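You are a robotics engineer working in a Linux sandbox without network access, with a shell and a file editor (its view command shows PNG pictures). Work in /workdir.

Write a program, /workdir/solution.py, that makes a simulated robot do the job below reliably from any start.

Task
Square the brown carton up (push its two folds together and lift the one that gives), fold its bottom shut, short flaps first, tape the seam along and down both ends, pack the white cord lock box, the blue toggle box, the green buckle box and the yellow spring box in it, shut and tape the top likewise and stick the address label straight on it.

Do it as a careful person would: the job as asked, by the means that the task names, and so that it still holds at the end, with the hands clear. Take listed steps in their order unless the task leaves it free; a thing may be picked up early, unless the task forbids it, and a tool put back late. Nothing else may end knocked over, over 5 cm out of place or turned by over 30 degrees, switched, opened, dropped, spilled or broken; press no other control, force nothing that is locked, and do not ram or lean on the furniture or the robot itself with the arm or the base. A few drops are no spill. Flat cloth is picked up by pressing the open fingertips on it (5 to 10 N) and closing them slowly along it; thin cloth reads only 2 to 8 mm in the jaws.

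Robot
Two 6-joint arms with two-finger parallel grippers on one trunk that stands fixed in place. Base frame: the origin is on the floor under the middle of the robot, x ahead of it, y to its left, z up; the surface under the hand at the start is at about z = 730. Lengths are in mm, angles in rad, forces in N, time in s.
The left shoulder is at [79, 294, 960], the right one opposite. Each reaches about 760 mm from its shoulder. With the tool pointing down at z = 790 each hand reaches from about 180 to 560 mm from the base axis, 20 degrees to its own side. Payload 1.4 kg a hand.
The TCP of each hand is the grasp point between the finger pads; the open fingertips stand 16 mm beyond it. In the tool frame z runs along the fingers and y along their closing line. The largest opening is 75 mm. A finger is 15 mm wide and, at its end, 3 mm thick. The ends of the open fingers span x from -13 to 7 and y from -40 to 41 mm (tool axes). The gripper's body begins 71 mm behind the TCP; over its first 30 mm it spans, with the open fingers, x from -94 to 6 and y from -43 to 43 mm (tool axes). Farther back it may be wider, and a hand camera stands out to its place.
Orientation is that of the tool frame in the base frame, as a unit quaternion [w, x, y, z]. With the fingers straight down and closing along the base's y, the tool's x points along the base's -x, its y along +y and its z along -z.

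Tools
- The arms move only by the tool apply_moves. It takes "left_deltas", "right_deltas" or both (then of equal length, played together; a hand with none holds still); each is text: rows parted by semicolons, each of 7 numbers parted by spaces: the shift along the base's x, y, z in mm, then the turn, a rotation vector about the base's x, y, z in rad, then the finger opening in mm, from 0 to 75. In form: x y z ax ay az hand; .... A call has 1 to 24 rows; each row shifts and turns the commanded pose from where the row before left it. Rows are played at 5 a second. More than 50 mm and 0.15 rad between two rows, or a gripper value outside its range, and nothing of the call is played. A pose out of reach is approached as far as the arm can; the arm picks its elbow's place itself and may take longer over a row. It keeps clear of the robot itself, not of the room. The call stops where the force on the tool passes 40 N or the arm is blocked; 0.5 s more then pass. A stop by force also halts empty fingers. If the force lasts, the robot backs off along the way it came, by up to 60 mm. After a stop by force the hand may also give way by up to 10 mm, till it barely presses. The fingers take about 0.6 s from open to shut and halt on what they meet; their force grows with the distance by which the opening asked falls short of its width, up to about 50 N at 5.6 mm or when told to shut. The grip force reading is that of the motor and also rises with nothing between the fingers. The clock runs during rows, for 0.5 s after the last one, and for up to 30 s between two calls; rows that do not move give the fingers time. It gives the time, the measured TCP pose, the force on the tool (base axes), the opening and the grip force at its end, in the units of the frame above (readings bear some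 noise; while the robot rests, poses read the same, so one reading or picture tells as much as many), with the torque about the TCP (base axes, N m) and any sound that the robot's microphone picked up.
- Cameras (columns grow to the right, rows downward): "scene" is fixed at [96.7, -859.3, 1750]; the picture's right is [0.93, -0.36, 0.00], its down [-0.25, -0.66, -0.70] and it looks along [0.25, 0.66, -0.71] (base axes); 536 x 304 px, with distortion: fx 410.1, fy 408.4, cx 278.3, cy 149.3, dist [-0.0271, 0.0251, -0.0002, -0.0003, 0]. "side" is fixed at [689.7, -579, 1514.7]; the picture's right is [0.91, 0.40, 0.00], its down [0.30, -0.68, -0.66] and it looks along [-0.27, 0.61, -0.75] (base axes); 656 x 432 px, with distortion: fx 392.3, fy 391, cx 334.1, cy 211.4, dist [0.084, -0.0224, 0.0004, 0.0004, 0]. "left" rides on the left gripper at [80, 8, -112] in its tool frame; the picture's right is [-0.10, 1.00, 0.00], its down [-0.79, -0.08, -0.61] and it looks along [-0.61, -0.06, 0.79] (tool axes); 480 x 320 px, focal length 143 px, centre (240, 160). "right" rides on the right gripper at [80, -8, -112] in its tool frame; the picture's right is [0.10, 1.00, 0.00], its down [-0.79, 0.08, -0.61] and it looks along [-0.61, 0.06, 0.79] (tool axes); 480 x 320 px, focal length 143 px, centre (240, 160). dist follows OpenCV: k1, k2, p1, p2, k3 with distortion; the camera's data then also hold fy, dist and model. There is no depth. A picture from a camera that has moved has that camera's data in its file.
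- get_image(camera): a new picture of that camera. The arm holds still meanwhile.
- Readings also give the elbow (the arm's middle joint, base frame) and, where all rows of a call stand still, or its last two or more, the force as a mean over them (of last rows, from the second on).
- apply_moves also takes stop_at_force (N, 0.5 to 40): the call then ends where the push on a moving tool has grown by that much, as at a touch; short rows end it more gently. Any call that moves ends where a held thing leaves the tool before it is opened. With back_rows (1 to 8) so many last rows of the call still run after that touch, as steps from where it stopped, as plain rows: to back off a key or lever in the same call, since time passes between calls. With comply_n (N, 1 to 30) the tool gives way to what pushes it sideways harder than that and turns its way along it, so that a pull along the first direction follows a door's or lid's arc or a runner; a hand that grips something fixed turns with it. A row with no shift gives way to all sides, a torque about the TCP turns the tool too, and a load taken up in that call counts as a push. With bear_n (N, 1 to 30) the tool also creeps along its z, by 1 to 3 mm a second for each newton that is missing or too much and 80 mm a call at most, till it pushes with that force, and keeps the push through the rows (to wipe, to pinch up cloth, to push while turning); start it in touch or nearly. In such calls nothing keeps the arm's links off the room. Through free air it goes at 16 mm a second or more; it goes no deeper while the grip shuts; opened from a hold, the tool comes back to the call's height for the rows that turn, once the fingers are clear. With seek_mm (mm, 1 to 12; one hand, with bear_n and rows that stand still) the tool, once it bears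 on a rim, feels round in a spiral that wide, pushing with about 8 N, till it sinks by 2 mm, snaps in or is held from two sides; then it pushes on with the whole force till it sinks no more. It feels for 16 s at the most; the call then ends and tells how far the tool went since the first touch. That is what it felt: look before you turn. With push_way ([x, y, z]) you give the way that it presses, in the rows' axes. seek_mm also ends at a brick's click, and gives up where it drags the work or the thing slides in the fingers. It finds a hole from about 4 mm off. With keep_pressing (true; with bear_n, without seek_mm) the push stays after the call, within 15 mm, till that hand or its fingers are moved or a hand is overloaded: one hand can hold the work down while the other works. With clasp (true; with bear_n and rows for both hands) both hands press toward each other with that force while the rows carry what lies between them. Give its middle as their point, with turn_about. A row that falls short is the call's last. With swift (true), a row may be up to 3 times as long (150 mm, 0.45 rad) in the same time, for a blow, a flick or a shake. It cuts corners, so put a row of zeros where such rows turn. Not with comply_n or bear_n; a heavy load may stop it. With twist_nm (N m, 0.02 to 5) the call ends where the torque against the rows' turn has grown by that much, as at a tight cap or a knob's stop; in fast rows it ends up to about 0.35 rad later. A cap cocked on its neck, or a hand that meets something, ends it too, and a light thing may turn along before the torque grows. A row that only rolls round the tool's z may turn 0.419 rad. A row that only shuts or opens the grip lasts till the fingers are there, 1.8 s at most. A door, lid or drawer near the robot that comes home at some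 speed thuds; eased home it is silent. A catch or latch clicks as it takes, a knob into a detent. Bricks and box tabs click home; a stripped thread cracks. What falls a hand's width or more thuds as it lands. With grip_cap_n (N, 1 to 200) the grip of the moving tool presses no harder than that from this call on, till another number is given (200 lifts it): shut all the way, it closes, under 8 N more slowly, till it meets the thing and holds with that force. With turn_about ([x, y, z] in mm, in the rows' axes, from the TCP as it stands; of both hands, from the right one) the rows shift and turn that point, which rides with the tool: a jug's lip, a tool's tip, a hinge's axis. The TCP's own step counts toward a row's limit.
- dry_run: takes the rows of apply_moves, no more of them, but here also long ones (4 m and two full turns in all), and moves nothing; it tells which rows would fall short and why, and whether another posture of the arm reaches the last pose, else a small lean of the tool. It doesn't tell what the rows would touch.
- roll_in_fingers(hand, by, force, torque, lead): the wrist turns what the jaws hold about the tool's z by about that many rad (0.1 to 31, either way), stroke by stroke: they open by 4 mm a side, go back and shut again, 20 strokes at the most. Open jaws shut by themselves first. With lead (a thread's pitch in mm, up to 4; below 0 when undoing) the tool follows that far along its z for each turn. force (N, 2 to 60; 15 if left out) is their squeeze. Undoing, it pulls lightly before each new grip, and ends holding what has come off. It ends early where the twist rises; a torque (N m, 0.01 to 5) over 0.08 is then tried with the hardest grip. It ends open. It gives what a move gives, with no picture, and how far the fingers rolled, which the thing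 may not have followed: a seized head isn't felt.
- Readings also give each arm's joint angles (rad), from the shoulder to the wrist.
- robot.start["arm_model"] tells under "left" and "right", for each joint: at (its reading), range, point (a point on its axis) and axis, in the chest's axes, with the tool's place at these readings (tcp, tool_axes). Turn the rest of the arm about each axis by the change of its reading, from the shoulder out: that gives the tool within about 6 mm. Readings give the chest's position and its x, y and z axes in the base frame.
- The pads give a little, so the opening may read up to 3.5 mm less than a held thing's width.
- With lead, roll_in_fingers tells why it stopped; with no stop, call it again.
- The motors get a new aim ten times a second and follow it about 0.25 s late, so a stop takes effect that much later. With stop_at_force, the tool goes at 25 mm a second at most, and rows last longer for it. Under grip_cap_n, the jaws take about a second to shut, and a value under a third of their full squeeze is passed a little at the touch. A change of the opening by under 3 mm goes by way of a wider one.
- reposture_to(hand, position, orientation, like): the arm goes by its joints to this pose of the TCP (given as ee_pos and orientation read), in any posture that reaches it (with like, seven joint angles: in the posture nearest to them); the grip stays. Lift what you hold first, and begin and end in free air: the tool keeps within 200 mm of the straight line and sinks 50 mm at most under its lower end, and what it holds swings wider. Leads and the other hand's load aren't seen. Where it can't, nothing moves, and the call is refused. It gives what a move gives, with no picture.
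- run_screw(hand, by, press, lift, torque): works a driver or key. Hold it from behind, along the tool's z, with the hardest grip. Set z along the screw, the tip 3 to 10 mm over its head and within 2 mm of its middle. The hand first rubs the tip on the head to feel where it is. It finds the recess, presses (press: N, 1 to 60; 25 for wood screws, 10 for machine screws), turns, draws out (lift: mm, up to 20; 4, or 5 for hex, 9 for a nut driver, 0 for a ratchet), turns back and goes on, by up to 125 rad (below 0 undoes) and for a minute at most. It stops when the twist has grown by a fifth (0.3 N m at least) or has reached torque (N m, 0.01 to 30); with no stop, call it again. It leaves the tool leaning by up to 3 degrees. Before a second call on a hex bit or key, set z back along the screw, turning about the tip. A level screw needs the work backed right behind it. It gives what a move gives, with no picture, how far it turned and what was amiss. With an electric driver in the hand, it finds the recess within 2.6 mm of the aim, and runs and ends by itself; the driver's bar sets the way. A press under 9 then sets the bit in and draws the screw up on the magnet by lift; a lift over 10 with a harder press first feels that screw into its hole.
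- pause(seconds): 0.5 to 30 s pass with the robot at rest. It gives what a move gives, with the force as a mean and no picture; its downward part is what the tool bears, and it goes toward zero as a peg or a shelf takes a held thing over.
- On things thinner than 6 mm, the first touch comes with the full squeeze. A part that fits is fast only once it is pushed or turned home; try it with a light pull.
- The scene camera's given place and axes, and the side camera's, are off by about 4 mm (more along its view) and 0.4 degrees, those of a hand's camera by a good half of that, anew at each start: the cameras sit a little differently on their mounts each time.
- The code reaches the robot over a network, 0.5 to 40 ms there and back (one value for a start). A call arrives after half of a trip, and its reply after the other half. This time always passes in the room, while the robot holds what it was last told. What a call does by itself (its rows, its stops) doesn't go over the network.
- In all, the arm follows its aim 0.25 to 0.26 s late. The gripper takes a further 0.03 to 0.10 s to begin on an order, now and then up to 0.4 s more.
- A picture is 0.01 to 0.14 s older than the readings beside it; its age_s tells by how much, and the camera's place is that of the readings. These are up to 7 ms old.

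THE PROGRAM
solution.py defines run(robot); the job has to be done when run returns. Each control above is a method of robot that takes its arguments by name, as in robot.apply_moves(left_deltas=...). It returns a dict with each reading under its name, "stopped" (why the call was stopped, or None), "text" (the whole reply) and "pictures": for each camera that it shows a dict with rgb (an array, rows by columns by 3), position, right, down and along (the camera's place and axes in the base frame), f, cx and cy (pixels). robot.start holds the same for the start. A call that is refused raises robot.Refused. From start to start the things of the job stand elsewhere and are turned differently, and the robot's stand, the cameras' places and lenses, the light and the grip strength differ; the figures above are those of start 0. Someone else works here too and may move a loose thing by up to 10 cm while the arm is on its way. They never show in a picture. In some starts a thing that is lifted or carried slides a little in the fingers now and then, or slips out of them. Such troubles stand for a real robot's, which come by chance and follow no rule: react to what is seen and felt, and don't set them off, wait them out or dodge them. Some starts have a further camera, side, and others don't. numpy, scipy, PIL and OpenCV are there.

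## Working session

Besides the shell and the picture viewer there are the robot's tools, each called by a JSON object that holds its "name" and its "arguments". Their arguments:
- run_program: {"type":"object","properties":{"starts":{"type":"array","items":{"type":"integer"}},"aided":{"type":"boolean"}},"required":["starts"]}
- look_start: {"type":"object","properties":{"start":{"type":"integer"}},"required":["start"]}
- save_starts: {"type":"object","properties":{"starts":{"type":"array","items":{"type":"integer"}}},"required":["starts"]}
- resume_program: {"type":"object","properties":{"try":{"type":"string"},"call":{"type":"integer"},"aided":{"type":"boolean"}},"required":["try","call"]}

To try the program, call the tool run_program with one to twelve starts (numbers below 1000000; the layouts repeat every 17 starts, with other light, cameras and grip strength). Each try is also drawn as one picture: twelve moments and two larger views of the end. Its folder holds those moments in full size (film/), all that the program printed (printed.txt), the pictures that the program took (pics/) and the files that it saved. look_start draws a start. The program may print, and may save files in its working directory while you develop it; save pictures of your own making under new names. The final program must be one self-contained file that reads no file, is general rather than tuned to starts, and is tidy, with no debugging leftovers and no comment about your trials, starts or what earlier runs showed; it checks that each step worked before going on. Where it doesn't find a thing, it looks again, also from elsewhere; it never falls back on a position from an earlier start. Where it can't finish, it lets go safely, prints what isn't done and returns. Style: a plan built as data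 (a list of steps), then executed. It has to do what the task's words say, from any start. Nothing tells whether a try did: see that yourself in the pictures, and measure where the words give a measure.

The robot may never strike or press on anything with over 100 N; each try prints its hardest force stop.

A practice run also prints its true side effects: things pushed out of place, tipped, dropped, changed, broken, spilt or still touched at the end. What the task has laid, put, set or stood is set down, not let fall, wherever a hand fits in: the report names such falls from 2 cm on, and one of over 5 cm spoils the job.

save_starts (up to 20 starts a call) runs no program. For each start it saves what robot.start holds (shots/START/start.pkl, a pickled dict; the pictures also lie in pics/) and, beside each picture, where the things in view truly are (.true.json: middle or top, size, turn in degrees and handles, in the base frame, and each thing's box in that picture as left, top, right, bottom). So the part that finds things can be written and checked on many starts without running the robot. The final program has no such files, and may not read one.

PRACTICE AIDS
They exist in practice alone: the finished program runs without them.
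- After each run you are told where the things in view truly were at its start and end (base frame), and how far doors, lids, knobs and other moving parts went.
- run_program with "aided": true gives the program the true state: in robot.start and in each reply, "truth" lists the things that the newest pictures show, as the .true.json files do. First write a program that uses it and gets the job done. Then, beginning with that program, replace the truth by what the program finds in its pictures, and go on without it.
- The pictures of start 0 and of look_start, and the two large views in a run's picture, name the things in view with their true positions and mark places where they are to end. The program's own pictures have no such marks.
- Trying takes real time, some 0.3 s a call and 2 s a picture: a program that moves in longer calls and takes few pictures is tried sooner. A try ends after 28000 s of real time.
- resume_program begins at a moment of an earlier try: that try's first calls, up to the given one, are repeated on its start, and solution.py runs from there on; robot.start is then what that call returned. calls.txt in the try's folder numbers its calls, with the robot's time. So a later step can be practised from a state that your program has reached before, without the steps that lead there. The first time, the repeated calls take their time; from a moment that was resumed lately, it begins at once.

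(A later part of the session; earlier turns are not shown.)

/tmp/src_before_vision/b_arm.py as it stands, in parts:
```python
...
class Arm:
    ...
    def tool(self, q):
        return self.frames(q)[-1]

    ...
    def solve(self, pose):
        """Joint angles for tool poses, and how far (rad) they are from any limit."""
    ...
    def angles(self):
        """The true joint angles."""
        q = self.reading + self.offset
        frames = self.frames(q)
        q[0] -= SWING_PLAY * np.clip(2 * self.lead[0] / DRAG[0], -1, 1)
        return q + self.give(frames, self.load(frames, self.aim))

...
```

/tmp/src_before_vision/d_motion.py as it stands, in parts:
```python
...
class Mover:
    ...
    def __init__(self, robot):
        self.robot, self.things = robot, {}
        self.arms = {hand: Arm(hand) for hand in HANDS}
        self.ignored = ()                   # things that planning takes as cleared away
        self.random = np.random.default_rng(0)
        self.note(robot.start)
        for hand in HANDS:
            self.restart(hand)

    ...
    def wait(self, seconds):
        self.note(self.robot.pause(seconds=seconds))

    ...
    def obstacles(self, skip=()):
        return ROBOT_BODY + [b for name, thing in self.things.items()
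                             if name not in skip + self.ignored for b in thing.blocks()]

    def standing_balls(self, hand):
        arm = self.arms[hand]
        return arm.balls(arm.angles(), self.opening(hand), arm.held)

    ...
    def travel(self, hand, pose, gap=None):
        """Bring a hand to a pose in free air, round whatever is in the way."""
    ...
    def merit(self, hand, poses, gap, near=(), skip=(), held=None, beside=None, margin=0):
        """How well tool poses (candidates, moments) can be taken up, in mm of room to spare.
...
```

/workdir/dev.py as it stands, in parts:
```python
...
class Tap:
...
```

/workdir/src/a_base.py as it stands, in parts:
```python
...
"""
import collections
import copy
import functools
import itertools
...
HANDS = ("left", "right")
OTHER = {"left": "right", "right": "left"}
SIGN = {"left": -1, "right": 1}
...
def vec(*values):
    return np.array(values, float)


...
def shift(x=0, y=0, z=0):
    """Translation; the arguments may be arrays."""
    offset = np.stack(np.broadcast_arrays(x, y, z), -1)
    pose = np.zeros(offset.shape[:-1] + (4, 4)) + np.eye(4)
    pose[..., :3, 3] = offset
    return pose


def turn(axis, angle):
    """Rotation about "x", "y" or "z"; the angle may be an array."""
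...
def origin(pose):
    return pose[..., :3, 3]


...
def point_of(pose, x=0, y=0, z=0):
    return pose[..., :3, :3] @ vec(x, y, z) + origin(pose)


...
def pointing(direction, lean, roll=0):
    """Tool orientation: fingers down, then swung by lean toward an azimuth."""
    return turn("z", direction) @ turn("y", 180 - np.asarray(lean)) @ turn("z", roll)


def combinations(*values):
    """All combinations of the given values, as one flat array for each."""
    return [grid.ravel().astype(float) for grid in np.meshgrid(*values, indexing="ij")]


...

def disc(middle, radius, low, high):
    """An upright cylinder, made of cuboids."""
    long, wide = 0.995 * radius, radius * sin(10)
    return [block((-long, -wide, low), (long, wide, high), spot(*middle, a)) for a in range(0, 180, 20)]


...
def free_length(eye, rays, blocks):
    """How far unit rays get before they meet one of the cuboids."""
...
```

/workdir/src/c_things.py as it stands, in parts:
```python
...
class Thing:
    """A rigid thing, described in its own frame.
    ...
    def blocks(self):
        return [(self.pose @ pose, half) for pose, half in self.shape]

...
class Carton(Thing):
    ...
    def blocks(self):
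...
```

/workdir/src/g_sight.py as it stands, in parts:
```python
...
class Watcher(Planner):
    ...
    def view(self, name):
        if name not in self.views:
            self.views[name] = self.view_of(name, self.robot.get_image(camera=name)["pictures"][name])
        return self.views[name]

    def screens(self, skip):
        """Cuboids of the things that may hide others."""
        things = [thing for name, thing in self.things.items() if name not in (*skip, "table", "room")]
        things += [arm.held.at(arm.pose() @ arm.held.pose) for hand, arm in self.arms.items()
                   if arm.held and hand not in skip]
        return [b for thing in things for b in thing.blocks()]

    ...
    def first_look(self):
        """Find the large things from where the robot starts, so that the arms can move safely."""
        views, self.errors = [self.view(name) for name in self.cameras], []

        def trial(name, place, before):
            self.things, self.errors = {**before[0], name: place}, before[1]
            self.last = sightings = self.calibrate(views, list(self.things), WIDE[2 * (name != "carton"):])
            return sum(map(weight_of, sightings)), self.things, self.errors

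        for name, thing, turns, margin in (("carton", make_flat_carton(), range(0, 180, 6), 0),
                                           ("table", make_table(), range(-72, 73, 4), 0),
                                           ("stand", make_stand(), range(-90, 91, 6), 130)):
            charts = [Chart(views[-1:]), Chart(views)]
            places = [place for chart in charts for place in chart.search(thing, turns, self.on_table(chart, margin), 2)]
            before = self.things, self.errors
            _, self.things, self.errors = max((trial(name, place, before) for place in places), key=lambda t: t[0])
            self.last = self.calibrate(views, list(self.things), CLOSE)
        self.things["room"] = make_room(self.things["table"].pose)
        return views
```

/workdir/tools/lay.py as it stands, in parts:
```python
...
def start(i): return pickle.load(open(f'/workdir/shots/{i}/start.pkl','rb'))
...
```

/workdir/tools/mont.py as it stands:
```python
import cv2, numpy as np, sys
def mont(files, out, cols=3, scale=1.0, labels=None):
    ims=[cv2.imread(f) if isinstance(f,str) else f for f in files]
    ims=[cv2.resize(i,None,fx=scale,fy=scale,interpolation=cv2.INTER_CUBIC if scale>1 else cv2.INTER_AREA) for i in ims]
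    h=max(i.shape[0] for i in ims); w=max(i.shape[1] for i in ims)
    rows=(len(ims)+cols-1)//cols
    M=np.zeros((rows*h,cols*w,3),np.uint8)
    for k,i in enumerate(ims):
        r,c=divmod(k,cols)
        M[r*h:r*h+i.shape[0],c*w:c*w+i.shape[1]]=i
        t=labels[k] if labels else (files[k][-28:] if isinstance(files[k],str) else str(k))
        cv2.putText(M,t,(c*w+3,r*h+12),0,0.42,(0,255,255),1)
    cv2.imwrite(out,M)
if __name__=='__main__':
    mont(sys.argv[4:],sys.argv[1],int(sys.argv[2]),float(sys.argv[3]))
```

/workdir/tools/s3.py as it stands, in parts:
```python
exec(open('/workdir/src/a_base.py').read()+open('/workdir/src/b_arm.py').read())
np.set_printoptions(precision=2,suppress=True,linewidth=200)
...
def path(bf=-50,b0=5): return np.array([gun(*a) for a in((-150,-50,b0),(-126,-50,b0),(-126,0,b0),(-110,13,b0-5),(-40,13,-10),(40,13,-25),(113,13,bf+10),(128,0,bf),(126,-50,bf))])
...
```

```bash
cd /workdir && cat src/h_steps.py tools/full4.py tools/fake.py
```

```text
# ---------------------------------------------------------------------------
# The steps of the job
# ---------------------------------------------------------------------------

CREASE_TIME = 14                            # seconds that a fold is held to make it stay
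SHORT_PUSH, LONG_PUSH = 4.5, 7
LOOSE = (*BOXES, "gun")


class Job(Planner):
    def park(self, hand):
        """Take a hand out of the way, to its own side."""
        x, y, z, lean = combinations((230, 280, 340), (260, 320, 380), (980, 1040, 1120), (20, 40))
        poses = shift(x, -SIGN[hand] * y, z) @ pointing(0, lean)
        choice = self.choose(hand, poses[:, None], OPEN, abs(y - 350) / 20 + abs(x - 280) / 50 + z / 100,
                             held=self.arms[hand].held, beside=self.standing_balls(OTHER[hand]))
        if choice.merit > 0:
            self.travel(hand, choice.poses[0])

    def reach(self, *choices):
        """Bring hands to the first poses of their choices, one after the other."""
        def hindered(choice):
            poses, room = (choice.poses, 3 * ROOM) if len(choices) == 1 else (choice.poses[0], ROOM)
            return ball_distance(self.sweep(choice.hand, poses, choice.gap, self.arms[choice.hand].held),
                                 self.standing_balls(OTHER[choice.hand])) < room

        if min(choice.merit for choice in choices) <= -6:
            raise Trouble("no room for the hands")
        order = sorted(choices, key=hindered)
        for attempt in range(3):
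            try:
                if attempt or hindered(order[0]):
                    self.park(OTHER[order[0].hand])
                for choice in order:
                    self.travel(choice.hand, choice.poses[0], None if self.arms[choice.hand].held else choice.gap)
                return
            except NoWay:
                order.reverse()
        raise NoWay("no free way for the hands")

    # -- Loose things --------------------------------------------------------

    def pick(self, name, choice, width):
        """Take a thing from the table, with the first two poses of a choice."""
        hand, gap, arm = choice.hand, choice.gap, self.arms[choice.hand]
        grip = inv(self.things[name].pose) @ choice.poses[1]
        self.reach(choice)
        thing = self.confirm(name)
        self.move({hand: [Aim(thing.pose @ grip @ shift(z=-40), gap)]}, 10, dwell=1)
        self.settle(hand)
        self.move({hand: [Aim(thing.pose @ grip, gap)]}, 10, dwell=1)
        self.grip(hand, 0)
        if abs(self.opening(hand) - width) > 6:
            raise Trouble(f"the fingers missed the {name}")
        arm.held = self.things.pop(name).at(inv(grip))
        self.nudge({hand: 45 * Z - 25 * arm.aim.pose[:3, 2]}, 10)

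    def put(self, name, hand, pose, gap):
        """Set down what a hand holds."""
        arm = self.arms[hand]
        tool = pose @ inv(arm.held.pose)
        self.travel(hand, moved(tool, 45 * Z - 15 * tool[:3, 2]))
        self.move({hand: [Aim(moved(tool, 20 * Z)), Aim(tool)]}, SLOW, dwell=1)
        self.things[name], arm.held = arm.held.at(pose), None
        self.move({hand: [Aim(tool)]}, dwell=2)
        self.grip(hand, gap)
        self.move({hand: [Aim(tool @ HOVER, gap)]})

    def relocate(self, name, places, avoid=None):
        """Move a box or the gun to one of some places, clear of some balls."""
        hand, gap, width = ("right", GUN_GAP, 22) if name == "gun" else ("left", OPEN, 50)
        grips, cost = gun_grips() if name == "gun" else box_grips((0,), range(-20, 51, 10), (-18, -9, 0, 9, 18))

        def needs(place):
            yield self.pick_poses(hand, name, grips, gap, cost, [self.things[name], place])

        if self.pick_poses(hand, name, grips, gap).merit < 3:
            self.pull_nearer(name, hand)
        if avoid is not None:
            places = (place for place in places
                      if (block_distance(avoid[:, :3], place.blocks()) - avoid[:, 3]).min() > ROOM + 8)
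        goal = self.best_place(places, needs)
        if goal is None:
            raise Trouble(f"no place for the {name}")
        self.pick(name, next(needs(goal)), width)
        self.put(name, hand, goal.pose, gap)
        self.see(name)

    def spare_places(self, name):
        """Free places for a box or the gun, off to the side."""
        ideal, yaws = ((390, -480, 75), range(-105, 106, 15)) if name == "gun" else ((360, 400, 0), (-40, 0, 40))
        return self.free_places(name, self.things[name], ideal, yaws, (300, 540), 10)

    def handy(self, name, place):
        """Whether a box can be taken for packing at a place, or the gun for taping."""
        if name == "gun":
            return self.pick_poses("right", name, TAPING_GRIP[None], GUN_GAP, places=[place]).merit > 6
        return self.packing_poses(self.packing_place, BOXES.index(name), place).merit > 6

    def handy_places(self, name):
        return (place for place in self.spare_places(name) if self.handy(name, place))

    def lay_ready(self, name):
        if not self.handy(name, self.see(name)):
            self.relocate(name, self.handy_places(name))

    def make_room(self, way, choices):
        """Clear loose things from where the hands and the carton are going to be."""
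        balls = np.vstack([self.sweep(choice.hand, choice.poses, choice.gap) for choice in choices]
                          + [np.pad(moment.points(), ((0, 0), (0, 1))) for moment in way[1:]])
        for name in sorted(self.loose, key=lambda name: norm(origin(self.things[name].pose))):
            if (block_distance(balls[:, :3], self.things[name].blocks()) - balls[:, 3]).min() < 22:
                self.relocate(name, self.spare_places(name), balls)

    # -- Moving the carton ---------------------------------------------------

    def place_carton(self, needs, ideal, yaws, tumbles=(0,)):
        """Bring the carton to a place that meets some needs, and clear that place."""
        carton = self.see("carton")
        flat = carton.skew < -45
        way_to = functools.partial(sliding_way if flat else carton_way, carton)

        def holds(way):
            for hand in HANDS:
                yield (self.drag_poses(hand, "carton", way, -SIGN[hand] * 130, 9) if flat
                       else self.clasp_poses(hand, way))

        def all_needs(place):
            yield from needs(place.upright())
            way = way_to(place)
            if min(self.footing(moment, ("carton",)) for moment in way[2:-1]) > -12:
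                yield from holds(way)
            else:
                yield Choice(-100, None, None, None)

        def search(least):
            if tumbles == (0,) and min(yaws) - 10 < yaw_of(carton.pose) < max(yaws) + 10 \
                    and self.footing(carton, ("carton",)) > -8 \
                    and all(choice.merit > AMPLE / 2 for choice in needs(carton)):
                return [], list(needs(carton))
            places = zip(*(self.free_places("carton", carton.at(carton.pose @ turn("x", tumble)), ideal, yaws,
                                            room=14 if tumble else 4)
                           for tumble in tumbles))
            goal = self.best_place(itertools.chain.from_iterable(places), all_needs, least)
            return goal and (way_to(goal), list(all_needs(goal)))

        found = search(AMPLE / 2)
        if not found:
            self.ignored = LOOSE
            found = search(0)
            self.ignored = ()
            if not found:
                raise Trouble("no place to work on the carton")
            self.make_room(*found)
        way = found[0]
        if way:
            (self.drag if flat else self.clasp)("carton", way, list(holds(way)))

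    def drag(self, name, way, choices):
        """Slide a thing over the table under the fingertips."""
        self.reach(*choices)
        self.confirm(name)
        self.move({c.hand: [Aim(c.poses[1])] + [Aim(pose, 0, -8 * Z) for pose in c.poses[1:-1]]
                   + [Aim(c.poses[-2]), Aim(c.poses[-1])] for c in choices}, SLOW)
        self.things[name] = way[-1]

    def pull_nearer(self, name, hand):
        """Slide a box that lies too far off to be gripped toward the arm."""
        thing = self.things[name]
        home = azimuth(origin(ARM_BASE[hand]) - origin(thing.pose))
        ways = [sliding_way(thing, thing.at(moved(thing.pose, 90 * heading(home + aside))))
                for aside in (0, 20, -20, 40, -40)]
        way = max(ways, key=lambda way: min(10, *(self.footing(moment, (name,)) for moment in way[1:])))
        self.drag(name, way, [self.drag_poses(hand, name, way, 0, 2 * BOX_HALF[2])])
        self.see(name)

    def clasp(self, name, way, choices):
        """Carry the carton between the two hands."""
        self.reach(*choices)
        carton = self.confirm(name)
        poses = {choice.hand: choice.poses for choice in choices}
        squeeze = 5 + 1.3 * carton.weight
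        paths = {}
        for hand in HANDS:
            bearing = [0] + [carton.weight / 2] * (len(way) - 2) + [0]
            paths[hand] = [Aim(pose, 0, lift * Z - squeeze * wall[:3, 0])
                           for pose, wall, lift in zip(poses[hand][1:], clasped_walls(hand, way), bearing)]
        self.move({hand: [Aim(poses[hand][1])] + paths[hand][:2] for hand in HANDS}, SLOW)
        self.move({hand: paths[hand][2:-1] for hand in HANDS}, 12)
        self.things["carton"] = way[-1].upright()
        self.move({hand: [paths[hand][-1], Aim(poses[hand][-2]), Aim(poses[hand][-1])] for hand in HANDS}, SLOW)

    # -- Squaring up ---------------------------------------------------------

    def diagonal(self, carton, angle):
        """The direction from the right fold to the left one."""
        return bed_of(carton)[:3, :3] @ unit(-origin(right_fold(angle)))

    def open_carton(self):
        """Push the two folds together and lift the right one."""
        carton = self.see("carton")
        angles = [angle for angle, _ in OPENING]
        self.reach(self.stop_poses(carton, angles), self.lift_poses(carton))
        carton = self.confirm("carton")
        left, right = self.stop_poses(carton, angles).poses, self.lift_poses(carton).poses
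        pushes = [push * self.diagonal(carton, angle) for angle, push in OPENING]
        paths = {"left": [Aim(pose, 0, -0.8 * push * vec(1, 1, 0) - 6 * Z) for pose, push in zip(left[1:], pushes)],
                 "right": [Aim(pose, 0, push + min(angle / 6, 3) * Z)
                           for pose, push, angle in zip(right[2:], pushes, angles)]}
        self.set_stop(left, [Aim(pose) for pose in right[:2]])
        for k in range(len(OPENING)):
            self.move({hand: paths[hand][k:k + 1] for hand in HANDS}, SLOW, dwell=2)
            self.peek("opening")
            gave = self.lag("right") @ carton.pose[:3, 0] < 22
            if not gave:
                break
        self.wait(6)
        self.move({"left": [Aim(left[k + 1], 0, -3 * Z)],
                   "right": [Aim(pose) for pose in right[k + 2:-5 if gave else 1:-1]]}, SLOW)
        self.things["carton"] = carton.opened(25 if gave else 2)
        along = carton.pose[:3, 0]
        self.nudge({"left": 10 * along + 15 * Z, "right": -25 * along}, SLOW)
        self.nudge({"left": 30 * Z, "right": 50 * Z})

    def set_stop(self, poses, right):
        """Stand the left fingers on the table, while the right hand goes through some aims."""
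        self.move({"left": [Aim(poses[0]), Aim(moved(poses[1], 20 * Z))], "right": right[:1]}, SLOW, dwell=1)
        self.settle("left")
        self.move({"left": [Aim(poses[1]), Aim(poses[1], 0, -6 * Z)], "right": right[1:]}, SLOW, dwell=1)

    def overbend_carton(self):
        """Take the risen fold well past square, so that it springs back to square."""
        carton = self.see("carton")
        angles = np.linspace(carton.skew + 90, OVERBEND[0], 6)
        stop, hook = self.stop_poses(carton, angles), self.hook_poses(carton, angles)
        self.reach(stop, hook)
        left, right, along = stop.poses, hook.poses, carton.pose[:3, 0]
        self.set_stop(left, [Aim(pose, OPEN) for pose in right[:2]])
        self.move({"left": [Aim(pose, 0, -3 * along - 5 * Z) for pose in left[1:]],
                   "right": [Aim(pose, OPEN, 2 * along) for pose in right[2:-len(OVERBEND)]]}, SLOW)
        self.peek("hooked")
        bearing = [Aim(pose, OPEN, -4 * Z, vec(0, OPEN / 2, TIP)) for pose in right[-len(OVERBEND):]]
        self.move({"right": bearing[:1], "left": [Aim(left[-1])]}, SLOW)
        self.nudge({"left": 25 * along + 15 * Z}, SLOW)
        self.things["carton"] = carton.opened(OVERBEND[0])
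        self.park("left")
        self.peek("left off")
        self.move({"right": bearing[1:]}, SLOW)
        self.wait(3)
        self.peek("over")
        self.move({"right": [Aim(aim.pose, OPEN) for aim in bearing[-2::-1]]}, SLOW)
        self.nudge({"right": 60 * Z})
        self.things["carton"] = carton.opened(90)

    # -- Folding -------------------------------------------------------------

    def fold_short_flaps(self, packed):
        carton = self.see("carton")
        most = {"left": 180, "right": ON_STACK if packed else 180}
        choices = [self.short_flap_poses(hand, carton, most[hand]) for hand in HANDS]
        paths = {}
        for choice in choices:
            angles = np.minimum(SHORT_FOLD, most[choice.hand])
            pushes = np.where(angles < SHORT_FOLD, 8, np.where(angles > 0, SHORT_PUSH, 1))
            paths[choice.hand] = [Aim(pose, 0, -push * carton.flap(OWN_END[choice.hand], angle)[:3, 0])
                                  for pose, angle, push in zip(choice.poses, angles, pushes)][1:]
        self.reach(*choices)
        self.move(paths, 10)
        self.wait(CREASE_TIME)
        self.peek("short held")
        self.move({choice.hand: [Aim(pose) for pose in choice.poses[-2:1:-1]] for choice in choices}, 10)
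        self.things["carton"] = carton.folded({0: 92, 2: 58 if packed else 92})

    def fold_long_flap(self, side, packed):
        carton = self.see("carton")
        hand, push, hold = self.long_flap_poses(carton, side, packed)
        self.reach(push, hold)
        helper, push, hold = OTHER[hand], push.poses, hold.poses
        down = -15 * Z if packed else np.zeros(3)
        self.move({hand: [Aim(push[1])], helper: [Aim(hold[1]), Aim(hold[1], 0, down)]}, SLOW)
        strength = LONG_PUSH
        for pose, angle in zip(push[2:], LONG_FOLD[2:]):
            way = -carton.flap(side, max(angle, 25))[:3, 0]
            for _ in range(3):
                self.move({hand: [Aim(pose, 0, strength * way)],
                           helper: [Aim(hold[1], 0, down - strength * way * vec(1, 1, 0))]}, SLOW, dwell=1)
                behind = (self.lag(hand) - self.lag(helper) * vec(1, 1, 0)) @ way
                strength = np.clip(strength + behind / 7, LONG_PUSH - 1, LONG_PUSH + 5)
                if behind < 8:
                    break
        if norm(self.lag(hand) - self.lag(helper)) > 30:
            self.peek("failed")
            raise Trouble("the long flap does not fold")
        self.move({hand: [Aim(push[-1], 0, (strength + 2) * way)]}, SLOW)
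        self.wait(CREASE_TIME)
        self.peek("long held")
        self.move({helper: [Aim(hold[1]), Aim(hold[0])]}, SLOW)
        self.move({hand: [Aim(pose) for pose in push[:-6:-1]]}, SLOW)
        self.things["carton"] = carton.folded({0: 90, 2: 90, side: 53})

    # -- Taping --------------------------------------------------------------

    def take_gun(self):
        self.lay_ready("gun")
        self.gun_rest = self.things["gun"].pose
        self.pick("gun", self.pick_poses("right", "gun", TAPING_GRIP[None], GUN_GAP), 22)

    def tape(self):
        """Lay a strip up the right end and along the seam, and cut it on the far edge."""
        right = self.arms["right"]
        carton = self.see("carton")
        stroke, straddle = self.taping_poses(carton, right.held)
        self.reach(stroke, straddle)
        straddle = straddle.poses

        def roll(place, push=(0, 0), off=(0, 0, 0)):
            return Aim(gun_on(carton, *np.add(STROKE[place], off)) @ inv(right.held.pose), 0,
                       push[0] * carton.pose[:3, 0] + push[1] * Z, point_of(right.held.pose, *ROLLER))

        self.move({"left": [Aim(moved(straddle[1], 30 * Z), OPEN), Aim(moved(straddle[1], 15 * Z), OPEN, -10 * Z),
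                            Aim(straddle[1], OPEN, -24 * Z)]}, SLOW, dwell=2)
        self.things["carton"] = carton.shut()
        carton = self.see("carton")
        if carton.flaps[0].min() < 80:
            raise Trouble("the flaps are not down")
        self.see_held("right")
        self.move({"right": [roll("before")]}, SLOW, dwell=1)
        self.settle("right")
        self.move({"right": [roll("start")]}, 6)
        self.steer("right", [roll("start", (5, 0)), roll("rise", (5, 0), (0, -22, 0)), roll("rise", (4.5, 0))])
        self.move({"right": [roll("rise", off=(-3, 0, 0)), roll("rise", off=(-5, 20, 0)),
                             roll("on", off=(-16, 9, 0)), roll("on", off=(0, 8, 0))]}, 6, dwell=1)
        self.settle("right")
        trim = self.steer("right", [roll("on", (0, -3)), roll("on", (0, -6.5)),
                                    roll("tacked", (0, -6.5), (-35, 0, 0)), roll("tacked", (0, -6.5))])
        self.peek("tacked")
        self.move({"left": [Aim(straddle[1], OPEN), Aim(straddle[0], OPEN)]}, SLOW)
        self.park("left")
        self.steer("right", [roll("off", (0, -6.5), (-45 * k, 0, 3 * k)) for k in (2, 1, 0)], trim)
        self.move({"right": [roll("off", (1, -1), (12, 0, -10)), roll("cut", (0, -1), (0, 12, 0)), roll("cut", (0, -2))]}, 6)
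        self.peek("cut")
        self.move({"right": [roll("cut"), roll("cut", off=(10, 70, 10))]}, SLOW)
        self.put("gun", "right", self.gun_rest, GUN_GAP)

    # -- Packing -------------------------------------------------------------

    def pack(self, name):
        number, carton = BOXES.index(name), self.see("carton")
        self.packing_place = carton
        self.lay_ready(name)
        choice = self.packing_poses(carton, number, self.things[name])
        self.pick(name, choice._replace(gap=OPEN - 5), 50)
        way = choice.poses[2:]
        self.travel("left", way[0])
        self.move({"left": [Aim(pose) for pose in way[1:]]}, 10, dwell=1)
        self.peek("in")
        self.arms["left"].held = None
        self.grip("left", BOX_GAP)
        self.loose.remove(name)
        self.things["carton"].weight += 0.8
        self.move({"left": [Aim(pose, BOX_GAP) for pose in way[-2::-1]]})

    # -- The label -----------------------------------------------------------

    def stick_label(self):
        carton = self.see("carton")
        self.see("label")
        hold, press = self.label_poses(carton)
        hand, helper, arm = hold.hand, press.hand, self.arms[hold.hand]
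        grip = inv(self.things["label"].pose) @ hold.poses[1]
        self.reach(hold._replace(gap=LABEL_GAP))
        self.move({hand: [Aim(hold.poses[1], LABEL_GAP)]}, SLOW, dwell=1)
        self.settle(hand)
        self.grip(hand, 0)
        arm.held = self.things.pop("label").at(inv(grip))
        self.move({hand: [Aim(hold.poses[2])]}, 5)
        self.travel(hand, hold.poses[3])
        self.move({hand: [Aim(hold.poses[4]), Aim(hold.poses[4], 0, -1.5 * Z)]}, 6)
        along = (hold.poses[4] @ inv(grip))[:3, 0]

        def dab(place):
            pose = moved(press.poses[1], (place - 5) * along)
            return [Aim(moved(pose, 25 * Z)), Aim(pose), Aim(pose, 0, -11 * Z)]

        self.travel(helper, moved(press.poses[0], LABEL_THIRD * along), 0)
        self.move({helper: dab(LABEL_THIRD)}, SLOW, dwell=3)
        self.move({helper: dab(LABEL_THIRD)[::-1] + dab(5)}, SLOW, dwell=3)
        arm.held = None
        self.move({hand: [Aim(moved(hold.poses[4], 6 * Z), 12)]}, dwell=3)
        self.move({hand: [Aim(hold.poses[5], 12)]}, 4)
        self.nudge({hand: 20 * Z - 50 * along})
        self.move({helper: dab(5)[::-1] + dab(-LABEL_THIRD)}, SLOW, dwell=3)
        self.move({helper: dab(-LABEL_THIRD)[::-1]}, SLOW)
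import sys; sys.path.insert(0,'/workdir')
from dev import *
def steps(m):
    g=make_gun(inv(TAPING_GRIP)); F=lambda p:(lambda c:m.folding_poses(c,p)); T=lambda c:m.taping_poses(c,g)
    def PK(c):
        for k in (0,1,2): yield m.packing_poses(c,k)
        yield from m.folding_poses(c,True)
    def TU(c):
        way=carton_way(c,c.at(c.pose@turn('x',90)))
        for h in HANDS: yield m.clasp_poses(h,way)
    def YW(c):
        way=carton_way(c,c.at(c.pose@turn('z',-95)))
        for h in HANDS: yield m.clasp_poses(h,way)
    TP=[lambda:m.place_carton(T,(440,0,105),range(90,136,15)),m.take_gun,m.tape,lambda:m.place_carton(YW,(460,0,45),(40,45,52)),lambda:m.place_carton(T,(450,0,-50),(-42,-50,-58)),m.take_gun,m.tape]
    def PP():
        c=Carton(np.eye(4),0); c.flaps[1]=90; m.ignored=LOOSE
        m.packing_place=m.best_place(m.free_places('carton',c,(410,60,90),range(75,121,15)),PK); m.ignored=(); m.see('carton')
        for b in BOXES: m.lay_ready(b)
    return [PP,lambda:m.place_carton(m.squaring_poses,(420,-90,90),range(60,121,10)),m.open_carton,m.overbend_carton,
      lambda:m.place_carton(F(False),(410,-50,100),range(70,131,15),(90,)),
      lambda:m.fold_short_flaps(False),lambda:m.fold_long_flap(FAR,False),lambda:m.fold_long_flap(NEAR,False),
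      *TP,
      lambda:m.place_carton(TU,(430,-20,90),range(80,101,10)),
      lambda:m.place_carton(TU,(420,-20,90),range(80,101,10),(90,)),
      lambda:m.place_carton(PK,(410,60,90),range(75,121,15),(90,)),
      *[lambda b=b:m.pack(b) for b in BOXES],
      lambda:m.fold_short_flaps(True),lambda:m.fold_long_flap(FAR,True),lambda:m.fold_long_flap(NEAR,False),
      *TP,
      lambda:m.place_carton(m.label_poses,(450,0,90),range(60,121,10)),m.stick_label,
      lambda:m.relocate('gun',[make_gun(spot(476,-457,759,0))]),lambda:[m.park(h) for h in HANDS]]
def go(m,first=0,last=99):
    t0=time.time()
    for k,f in enumerate(steps(m)):
        if first<=k<=last: save(m); print('== step',k,'call',m.robot.n,'%.0fs'%(time.time()-t0)); f()
    save(m,'end')
"""dry test of the job's logic with an ideal robot"""
import sys,runpy; sys.path[:0]=['/workdir','/workdir/tools']
import dev; from dev import *
from lay import start,truth
def send(m,commands):
    for h,rows in commands.items():
        a=m.arms[h]; a.command=rows[-1][0]; a.reading=a.settings(a.aim)[0]; g=rows[-1][1]
        m.reply[h+'_finger_gap']=g or (50 if h=='left' else 22)*(not m.reply[h+'_finger_gap']<15)
    m.robot.n+=1; m.rows=getattr(m,'rows',0)+len(rows)+2.5
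Mover.send=send; Mover.anchor=lambda m,h:0; Mover.wait=lambda m,s:0; TruthJob.peek=lambda m,n:0; TruthJob.see_held=lambda m,h:0
def see(m,n):
    if n not in m.things: m.things[n]=true_carton(truth(4)); m.things[n].flaps[:]=0
    t=m.things[n]; s='%s %s %d'%(n,origin(t.pose).round(),yaw_of(t.pose))
    if s!=getattr(m,'last',0): print('  ',s,'t=%.0f'%(getattr(m,'rows',0)/5))
    m.last=s; return t
TruthJob.see=TruthJob.confirm=see; dev.save=lambda *a:0
class R: start=start(4); Refused=Exception
route=Mover.route
def why(m,hand,a,b,gap):
    try: return route(m,hand,a,b,gap)
    except Trouble:
        arm=m.arms[hand]
        for q in (a,b):
            B=arm.balls(q,gap,arm.held); print('ROUTE',hand,gap,q.round(2).tolist(),origin(arm.tool(q)),'other %.0f'%ball_distance(B,m.standing_balls(OTHER[hand])),{n:int(d) for n,t in m.things.items() if (d:=(block_distance(B[:,:3],t.blocks())-B[:,3]).min())<25})
        raise
Mover.route=why
import full4; full4.save=lambda *a:0
if __name__=='__main__':
    if sys.argv[1:]: full4.go(restore(R,int(sys.argv[1]),int(sys.argv[2])),int(sys.argv[3]))
    else: full4.go(start4(R))
```

```bash
cd /workdir && cat dev.py solution.py /tmp/t.py tools/lay.py tools/bv.py; nproc; free -m
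```

```text
"""development harness: loads src/*.py into one namespace, counts calls, saves/resumes state"""
import glob,pickle,sys,time,types,os
sys.path[:0]=['/workdir','/workdir/tools']
S=types.ModuleType('core'); sys.modules['core']=S
for f in sorted(glob.glob(os.environ.get('SRC','/workdir/src')+'/*.py')): exec(compile(open(f).read(),f,'exec'),S.__dict__)
from core import *
import lib0
np.set_printoptions(precision=1,suppress=True,linewidth=200)
class Tap:
    def __init__(s,r,n=0): s.r=r; s.n=n; s.start=r.start; s.Refused=r.Refused; s.truth=r.start.get('truth',[]); s.pics=0
    def __getattr__(s,k):
        f=getattr(s.r,k)
        def g(**kw):
            r=f(**kw); s.n+=1
            if k=='get_image': s.truth=r.get('truth',[]); s.pics+=1
            else:
                for l in r['text'].split('\n'):
                    if l and not l.startswith(('left_','right_','chest','t:')) and 'joints allow' not in l and 'stops so far' not in l and l.strip('rip, ')!='heard:': print('  !!',s.n,l[:160])
            return r
        return g
def save(m,name=None):
    r=m.robot; m.robot=None; pickle.dump(m,open('s%03d.pk'%r.n,'wb')); m.robot=r
    if name: print('[%s: call %d]'%(name,r.n))
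def restore(robot,run,n,start='*'):
    m=pickle.load(open(glob.glob(f'/workdir/runs/{run:03d}_start{start}')[0]+'/s%03d.pk'%n,'rb')); m.robot=Tap(robot,n); return m
def TT(m): return {t['name'].replace('brown carton ',''):t for t in m.robot.truth}
def true_carton(T):
    o,R,th,fl,e=lib0.carton_from_truth(T); P=np.eye(4); P[:3,:3]=R; P[:3,3]=o+R@vec(-75*cos(th),1.75+75*sin(th),0)
    c=Carton(P,th-90); c.flaps=np.array([[fl.get(k+e,np.nan) for k in 'lbrf'] for e in 'tb'])
    if R[2,2]<-.7: c.pose=P@turn('x',180); c.skew=-c.skew; c.flaps=c.flaps[::-1][:,[0,3,2,1]]
    if abs(R[2,2])>.7 and c.pose[1,0]<0: c.pose=c.pose@turn('z',180); c.flaps=np.roll(c.flaps,2,1)
    return c
def snap(m,cam='side',name=None):
    r=m.robot.get_image(camera=cam); r['last']=m.reply if 'arm_model' not in m.reply else {k:v for k,v in m.reply.items() if k!='arm_model'}
    pickle.dump(r,open((name or 'p%03d'%m.robot.n)+'.pkl','wb')); return TT(m)
def state(m,cam='side',note=''):
    T=snap(m,cam)
    try: c=true_carton(T)
    except Exception: print(m.robot.n,note,'no carton'); return m.things.get('carton')
    print('#%d'%m.robot.n,note,'c',origin(c.pose).round(),'yaw %.0f skew %.0f'%(yaw_of(c.pose),c.skew),c.flaps[0].round(),*(['tilt %.0f'%np.degrees(np.arccos(min(1,c.pose[2,2])))] if .05<c.pose[2,2]<.999 else []))
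    old=m.things.get('carton'); c.flaps=np.where(np.isnan(c.flaps),old.flaps if old else 0,c.flaps); c.weight=old.weight if old else 1; m.things['carton']=c; save(m); return c
def start4(robot,n=0,old=None):
    """Mover with the known calibration and furniture of start 4"""
    from cal4 import CAL
    from lay import truth
    r=Tap(robot,n)
    if old: d=pickle.load(open(glob.glob(f'/workdir/runs/{old:03d}_*')[0]+'/p%03d.pkl'%n,'rb')); r.start=d['last']
    m=TruthJob(r); T=truth(4); m.loose=list(LOOSE)
    for h,a in m.arms.items():
        o,b={'left':([.27,.29,.03,.54,1.12,.46],[2.1,-1,-2,.0021,-.0171,0]),'right':([.02,1.01,.02,-2.76,.38,-2.92],[-11.3,2.7,-2.8,.005,-.0297,0])}[h]; a.offset=np.radians(o); a.base=ARM_BASE[h]@twist(vec(*b))
        if old: a.aim=Aim(None,d['cmd'][h][2])
        m.restart(h)
        if old: a.command=np.eye(4); a.command[:3,3],a.command[:3,:3]=d['cmd'][h][:2]
    P=spot(610,-58,730,0); m.things['table'],m.things['room']=make_table().at(P),make_room(P); m.things['stand']=make_stand().at(spot(730,48,730,0))
    for b in BOXES: m.things[b]=make_box(b.split()[0]).at(spot(*T[b]['centre'],wrap(T[b]['yaw'],180)))
    L=spot(643,-357,805,0); m.things['label']=make_label().at(L); m.things['feeder']=make_feeder(L); m.things['gun']=make_gun().at(spot(476,-457,759,0))
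    return m
def true_pose(m,name,cams=('side','scene')):
    t=snap(m,'side').get(name)
    return None if t is None else spot(*t['centre'],t['yaw'])
class TruthJob(Job):
    def bundle(m,name,cams=('left','right','scene')):
        P={c:m.robot.get_image(camera=c)['pictures'][c] for c in cams}
        pickle.dump(dict(name=name,pics=P,truth=m.robot.truth,arms=m.arms,things=m.things,gaps={h:m.opening(h) for h in HANDS}),open('b%03d.pkl'%m.robot.n,'wb'))
    def see(m,name):
        if name in m.things and not any(a.aim.force.any() or a.held for a in m.arms.values()) and name not in BOXES:
            p=origin(m.things[name].pose)
            for h in HANDS if name=='carton' else ('right',):
                try: look_from(m,h,p,-SIGN[h]*vec(90,115,140,165),(50,62),(270,320),None)
                except Trouble as e: print('look',e)
        return m.confirm(name)
    def confirm(m,name):
        m.bundle(name,('left',) if name in BOXES else ('left','right','scene'))
        if name=='carton': return state(m)
        t=snap(m).get({'gun':'red tape gun','label':'address label'}.get(name,name)); o=m.things[name]
        if t and name!='label': o.pose=spot(*t['centre'],yaw_of(o.pose)+wrap(t['yaw']-yaw_of(o.pose),180))
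        print('#%d'%m.robot.n,name,origin(o.pose).round(),round(yaw_of(o.pose)),t and t.get('tilt')); save(m); return o
    def gun_truth(m):
        g=TT(m).get('red tape gun'); a=m.arms['right']
        if not g: return None
        c,R=lib0.gun_from_truth(g,(a.pose()@a.held.pose)[:3,:3]); P=shift(*c); P[:3,:3]=R; return P
    def see_held(m,hand):
        m.bundle('held',HANDS); P=m.gun_truth(); a=m.arms['right']
        if P is not None: print('in hand',apart(a.held.pose,inv(a.pose())@P)); a.held.pose=inv(a.pose())@P
    def peek(m,note):
        F=lambda h:'%s%s'%((point_of(m.arms[h].pose(),*m.arms[h].aim.at)-point_of(m.arms[h].aim.pose,*m.arms[h].aim.at)).round(),np.round(m.reply[h+'_wrist_force']))
        if note in('tacked','in','long held'): m.bundle(note,HANDS)
        if note=='steer': snap(m); c=m.things['carton']; print('#%d'%m.robot.n,F('right'),end='')
        else: c=state(m,note=note+' L'+F('left')+' R'+F('right'))
        if m.arms['right'].held and m.arms['right'].held.weight>3 and (P:=m.gun_truth()) is not None: P=inv(c.pose)@P; print('    roller',(point_of(P,*ROLLER)-TOP*Z).round(),'swing %.0f'%np.degrees(np.arcsin(-P[0,0])),'axis',(P[:3,2]*57.3).round())
def look_from(m,hand,target,az,el,dist,name):
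    """camera at target + dist*dir(az,el), tool z roughly at the target"""
    cam=vec(79.5,-7.8*SIGN[hand],-112.2)
    a,e,r,off,d=combinations(az,el,range(0,360,20),(-10,10,25,40),dist)
    D=np.c_[cos(e)*cos(a),cos(e)*sin(a),sin(e)]
    P=shift(*(target+d[:,None]*D).T)@pointing(a+180,90-e,r)@turn('y',off)@shift(*-cam)
    ch=m.choose(hand,P[:,None],OPEN,d/10,beside=m.standing_balls(OTHER[hand]))
    if ch.merit<0: print('no look',name,ch.merit); return
    m.travel(hand,ch.poses[0],OPEN); m.wait(.5); name and snap(m,hand,name)

def cam_pose(p):
    P=shift(*p['position']); P[:3,:3]=np.c_[p['right'],p['down'],p['along']]; return P
COL=np.array([(140,170,200),(170,130,80),(230,140,20),(255,0,0),(255,255,0),(0,200,0),(0,0,255),(255,255,255),(150,150,150),(30,30,30),(150,80,90)],np.uint8)
def draw(v,things,s=1.0,classes=False,reach=3):
    im=cv2.resize((COL[v.colours] if classes else v.lens['rgb'])[:,:,::-1],None,fx=s,fy=s,interpolation=cv2.INTER_CUBIC).copy()
    cv2.drawContours(im,cv2.findContours(cv2.resize(np.isfinite(v.screen).astype(np.uint8),im.shape[1::-1],interpolation=0),cv2.RETR_LIST,cv2.CHAIN_APPROX_NONE)[0],-1,(255,0,255),1)
    for t in things:
        for col,bl in t.looks():
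            E=edge_points(bl)[:,0]; mm=v.match(col,bl,[],reach)
            for u in v.project(E): cv2.circle(im,tuple(((u+.5)*s-.5).round().astype(int).tolist()),0,(0,0,255),-1)
            for u in v.project(E[mm.index]): cv2.circle(im,tuple(((u+.5)*s-.5).round().astype(int).tolist()),1,(0,255,0),-1)
    return im[::-1,::-1].copy() if v.camera.arm else im
import sys; sys.path.insert(0,'/workdir')
from dev import *
from full4 import go
def run(robot):
    go(restore(robot,73,516),25)
import sys; sys.path[:0]=['/workdir','/workdir/tools']
from dev import *
from lay import start,truth
from mont import mont
ims=[]
for i in range(34):
    class R: start=start(i); Refused=Exception
    t0=time.time(); m=Watcher(R); V=m.first_look(); TH=[s.thing for s in m.last]
    o=['%4.0f %4.0f %5.1f %3d/%-3d'%(*origin(s.thing.pose)[:2],yaw_of(s.thing.pose),s.found,s.missed) for s in m.last]
    T=truth(i%17); T.update(truth(i%17+17)); c=true_carton(T); rel=inv(TH[1].pose)@TH[2].pose
    print(i,' |'.join(o),(origin(TH[0].pose)-origin(c.pose))[:2].round(),'stand',origin(rel)[:2].round(),round(yaw_of(rel)),'%.0fs'%(time.time()-t0))
    if i in(2,7,12,15): ims+=[draw(v,TH,classes=True) for v in V]
mont(ims,'v/m.png',3,.8)
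import sys,glob,json,pickle; sys.path[:0]=['/workdir','/workdir/tools']
from lib0 import *
from mont import mont
def truth(i):
    T={}
    for f in glob.glob(f'/workdir/shots/{i}/pics/*true.json'):
        for t in json.load(open(f))['things']: T[t['name'].replace('brown carton ','')]=t
    return T
def start(i): return pickle.load(open(f'/workdir/shots/{i}/start.pkl','rb'))
if __name__=='__main__':
  ims=[]
  for i in range(17):
    T=truth(i); T.update(truth(i+17)); S=start(i); s=.24; W,H=1500,1000; o=A(420,0,730)
    im=rectify(S['pictures']['scene'],o,A(0,-1,0),A(1,0,0),W,H,s); im2=rectify(S['pictures']['side'],o,A(0,-1,0),A(1,0,0),W,H,s)
    im=np.where(im2.sum(-1,keepdims=True)>0,im2,im).copy()
    px=lambda p:(int((W/2-p[1])*s),int((H/2-(p[0]-o[0]))*s))
    def rect(c,yaw,a,b,col):
        c=A(*c); cv2.polylines(im,[np.array([px(c+hd(yaw)*a/2*i+hd(yaw+90)*b/2*j) for i,j in((1,1),(1,-1),(-1,-1),(-1,1))])],True,col,1)
    for n,t in T.items():
        if 'size' in t and 'centre' in t and n!='brown carton': rect(t['centre'],t['yaw'],*t['size'][:2],(0,0,255) if 'gun' in n else (255,0,255))
    oo,R,*_=carton_from_truth(T); yaw=deg(np.arctan2(R[1,0],R[0,0])); rect(oo-R[:,0]*75,yaw,370,243,(0,255,255))
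    for h in BASE: cv2.circle(im,px(BASE[h]),4,(0,255,0),-1)
    cv2.drawMarker(im,px((450,0)),(0,255,0),cv2.MARKER_CROSS,10)
    print(i,(oo-R[:,0]*75).round()[:2],round(yaw-90),'gun',T.get('red tape gun',{}).get('centre'),T.get('red tape gun',{}).get('yaw'),'lab',T['address label']['centre'][:2],T['address label']['yaw']+90)
    ims.append(im)
  mont(ims,'/workdir/v/m.png',4,1.0,[str(i) for i in range(17)])
"""bv.py run half x,y,z names... -> crops of all pictures in bundles / side pictures"""
import sys,glob,pickle; sys.path[:0]=['/workdir','/workdir/tools']
from dev import *
from pv import crop,rundir
from mont import mont
r,half,P=sys.argv[1],float(sys.argv[2]),[float(v) for v in sys.argv[3].split(',')]
ims=[];L=[]
for n in sys.argv[4:]:
    d=pickle.load(open(f'{rundir(r)}/{n}.pkl','rb'))
    for k,c in (d.get('pics') or d['pictures']).items(): ims.append(crop(c,P,half,440)); L.append(n+k)
mont(ims,'/workdir/v/m.png',3,1.0,L)
2
               total        used        free      shared  buff/cache   available
Mem:            3984         299        3657          13         254        3685
Swap:              0           0           0
```

```bash
cd /workdir && python - <<'E'
import re
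s=open('src/g_sight.py').read()
s=s.replace("self.last = sightings = self.calibrate","sightings = self.calibrate").replace("self.last = self.calibrate","self.calibrate")
s+='''
    def outlooks(self, hand, target, distances):
        """Free tool poses from which a hand's camera has a point well in view."""
        direction, lean, roll, below, distance = combinations(range(-120, 121, 30), (12, 28, 44), range(0, 360, 30),
                                                              (12, 25, 38), distances)
        poses = (shift(*target) @ pointing(direction, lean, roll) @ shift(z=-distance) @ turn("y", below)
                 @ shift(*-origin(self.cameras[hand].mount)))
        return poses[self.merit(hand, poses[:, None], OPEN, beside=self.standing_balls(OTHER[hand]) + vec(0, 0, 0, 25)) > 20]

    def look_round(self, views):
        """Two more views, from postures unlike those of the views so far."""
        margins = {"table": 100, "stand": vec(30, 100, 30), "room": 25}
        self.things["unknown"] = Thing(np.eye(4), [(pose, half + margin) for name, margin in margins.items()
                                                   for pose, half in self.things[name].blocks()])
        for hand, arm in self.arms.items():
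            target = origin(self.things["carton"].pose) - SIGN[hand] * self.random.uniform(100, 280) * self.things["table"].pose[:3, 1]
            poses = self.outlooks(hand, target, (280, 340, 400))
            before = np.array([view.angles for view in views if view.camera.arm is arm])
            steps = (arm.solve(poses)[0][:, None] - before) * vec(1.5, 1.5, 1, 1, 1.2, 0.6)
            novelty = np.minimum(norm(steps, axis=-1).min(1), 0.5 + 0.25 * len(before))
            for k in np.argsort(0.2 * norm(steps[:, -1], axis=-1) - novelty)[:9:3]:
                with contextlib.suppress(NoWay):
                    self.travel(hand, poses[k], OPEN)
                    break
        del self.things["unknown"]
        self.wait(0.5)
        return [self.view(hand) for hand in HANDS]
'''
open('src/g_sight.py','w').write(s)
s=open('src/a_base.py').read().replace("import collections\n","import collections\nimport contextlib\n"); open('src/a_base.py','w').write(s)
E
cat > solution.py <<'E'
import sys; sys.path.insert(0,'/workdir')
from dev import *
def run(robot):
    m=Watcher(Tap(robot)); V=m.first_look(); t0=m.reply['t']
    for k in range(9):
        V+=m.look_round(V)
        if k in (2,5): V.append(m.view('scene'))
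    print('t',m.reply['t'],[len(V)])
    m.robot=None; pickle.dump((m,V),open('survey.pk','wb'))
E
cat > /tmp/t2.py <<'E'
import sys; sys.path[:0]=['/workdir','/workdir/tools']
import fake; from dev import *
from lay import start
for i in (2,15,12,10):
    class R: start=start(i); Refused=Exception; n=0
    m=Watcher(R); V=m.first_look()
    class FV:
        def __init__(s,h): s.camera=m.cameras[h]; s.angles=m.arms[h].angles()
    m.view=FV; t0=time.time()
    for k in range(7): V+=m.look_round(V)
    print(i,m.rows/5,time.time()-t0)
    if i==2:
        for v in V[3::2]+V[4::2]: print(v.angles,origin(v.camera.arm.tool(v.angles)).round())
E
python /tmp/t2.py
```

```text
2 53.8 1.0210318565368652
[-0.8  0.3  1.9  1.2  1.2 -0.8] [243. 446. 888.]
[-0.2  0.4  1.7  1.2  1.4 -0.2] [341. 333. 894.]
[-0.2 -0.2  2.3  1.2  1.8 -0.7] [180. 390. 940.]
[-0.7 -0.3  2.1  1.3  1.6  1.4] [233. 394. 957.]
[ 0.6 -0.2  2.3  1.2  2.1  1.2] [210. 257. 920.]
[-1.9 -0.7  2.7  1.3  1.   1.7] [143. 424. 933.]
[-1.5 -0.3  2.3  1.2  1.3  0.6] [145. 438. 947.]
[0.8 0.6 1.3 0.8 1.7 1.8] [414.  89. 940.]
[0.8 0.4 1.9 0.3 1.3 1.2] [350.  85. 896.]
[0.1 0.5 1.6 0.7 1.  1.8] [ 513. -110.  957.]
[ 0.5  0.6  1.4  0.8  1.1 -1.5] [512. -44. 920.]
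[ 1.1  0.2  2.4 -0.1  2.2 -1.7] [365. -22. 909.]
[ 1.1  0.7  1.3  0.9  2.4 -1.5] [423.  56. 958.]
[ 1.   0.2  1.7  0.6  1.6 -0.6] [353.  35. 963.]
15 46.7 1.1566805839538574
12 59.8 3.8982045650482178
10 55.0 0.8324613571166992
```

```bash
cd /workdir && python - <<'E'
s=open('src/g_sight.py').read()
a=s.index("    def outlooks"); b=s.index("        for hand, arm in self.arms.items():\n            target =")
s=s[:a]+'''    def outlooks(self, hand, target, distances, skip=()):
        """Free tool poses from which a hand's camera has a point well in view."""
        direction, lean, roll, below, distance = combinations(range(-120, 121, 30), (12, 28, 44), range(0, 360, 30),
                                                              (12, 25, 38), distances)
        eyes = shift(*target) @ pointing(direction, lean, roll) @ shift(z=-distance)
        poses = eyes @ turn("y", below) @ shift(*-origin(self.cameras[hand].mount))
        poses = poses[free_length(target, -eyes[:, :3, 2], padded(ROBOT_BODY, 30) + self.screens(skip)) > distance]
        other = self.standing_balls(OTHER[hand]) + vec(0, 0, 0, 25)
        return poses[self.merit(hand, poses[:, None], OPEN, beside=other) > 20]

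    def look_round(self, views):
        """Two more views, from postures unlike those of the views so far."""
        margins = {"table": 100, "stand": vec(30, 100, 30), "room": 25}
        self.unknown = padded(ROBOT_BODY, 20) + [b for name, margin in margins.items()
                                                 for b in padded(self.things[name].blocks(), margin)]
'''+s[b:]
s=s.replace('del self.things["unknown"]','self.unknown = []').replace("(280, 340, 400))","(280, 340, 400), tuple(self.things))")
open('src/g_sight.py','w').write(s)
s=open('src/a_base.py').read().replace('''def disc(''','''def padded(blocks, margin):
    return [(pose, half + margin) for pose, half in blocks]


def disc('''); open('src/a_base.py','w').write(s)
s=open('src/d_motion.py').read().replace('''cleared away
''','''cleared away
        self.unknown = []                   # cuboids in which things may stand that are not yet found
''').replace('''return ROBOT_BODY + [b for name, thing in self.things.items()
                             if name''','''return ROBOT_BODY + self.unknown + [b for name, thing in self.things.items()
                                            if name'''); open('src/d_motion.py','w').write(s)
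E
python /tmp/t2.py
```

```text
2 55.4 0.6897993087768555
[-0.8  0.5  1.7  1.3  1.4  0.2] [260. 462. 878.]
[-0.2  0.5  1.7  1.3  1.4  0.9] [337. 304. 879.]
[-0.3 -0.3  2.2  1.2  1.4  1.8] [275. 300. 965.]
[-0.2 -0.4  2.2  1.3  1.6 -1.8] [224. 375. 957.]
[-1.5 -0.4  2.4  1.2  0.8  1.7] [219. 429. 993.]
[-1.  -0.8  2.5  1.2  1.   1.7] [234. 338. 994.]
[-0.3 -0.3  2.2  1.2  1.4  1.8] [276. 301. 965.]
[0.8 0.6 1.3 0.8 1.7 1.8] [414.  89. 940.]
[0.8 0.4 1.9 0.3 1.3 1.2] [350.  85. 896.]
[0.1 0.5 1.6 0.7 1.  1.8] [ 513. -110.  957.]
[ 0.5  0.6  1.4  0.8  1.1 -1.5] [512. -44. 920.]
[ 1.2  0.7  1.6  0.5  2.3 -1.5] [395.  76. 908.]
[ 0.7  0.2  2.   0.3  1.7 -1.3] [457. -91. 930.]
[ 1.1  0.3  2.3 -0.1  2.3 -1.5] [375. -11. 920.]
15 27.5 0.4393162727355957
12 57.6 1.2038183212280273
10 60.6 0.9714272022247314
```

```bash
cd /workdir && python - <<'E'
s=open('src/g_sight.py').read()
a=s.index("            target = origin(self.things[\"carton\"]"); b=s.index("            before = np.array([view.angles")
s=s[:a]+'''            targets = [point_of(self.things["table"].pose, -130, -SIGN[hand] * y) for y in (0, 150, 300)]
            poses = np.concatenate([self.outlooks(hand, target, (290, 370), tuple(self.things)) for target in targets])
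'''+s[b:]
open('src/g_sight.py','w').write(s)
E
python /tmp/t2.py | tail -18
```

```text
2 55.0 1.1389849185943604
[-1.  -0.   1.9  1.2  1.5 -1.5] [174. 541. 949.]
[-0.6 -0.2  2.2  1.   2.1 -1.6] [203. 530. 956.]
[ 0.1 -0.5  2.4  0.9  1.8 -0.9] [266. 348. 955.]
[ 0.3  0.4  2.   0.9  2.2 -1.2] [355. 343. 876.]
[0.1 0.2 1.9 1.  2.1 1.7] [369. 322. 886.]
[-0.4  0.7  1.4  1.2  0.8  1.7] [502. 331. 957.]
[-1.4 -0.6  2.4  1.1  1.3  1.8] [176. 467. 964.]
[1.  0.7 1.3 0.5 1.4 1.4] [350. 202. 911.]
[0.4 0.8 1.1 0.6 1.3 0.9] [578. -27. 928.]
[ 0.6  0.6  1.5  0.4  1.4 -1.4] [562. -27. 920.]
[0.6 0.5 1.9 0.  1.4 1.6] [462.  57. 910.]
[0.3 0.6 1.6 0.2 1.2 1.4] [567. -46. 910.]
[ 1.2  0.8  1.2  0.5  2.2 -1. ] [399. 147. 900.]
[ 0.9  0.7  1.1  0.8  1.7 -1.7] [467. 111. 941.]
15 54.8 1.042452096939087
12 62.8 1.6881394386291504
10 50.4 0.981731653213501
```

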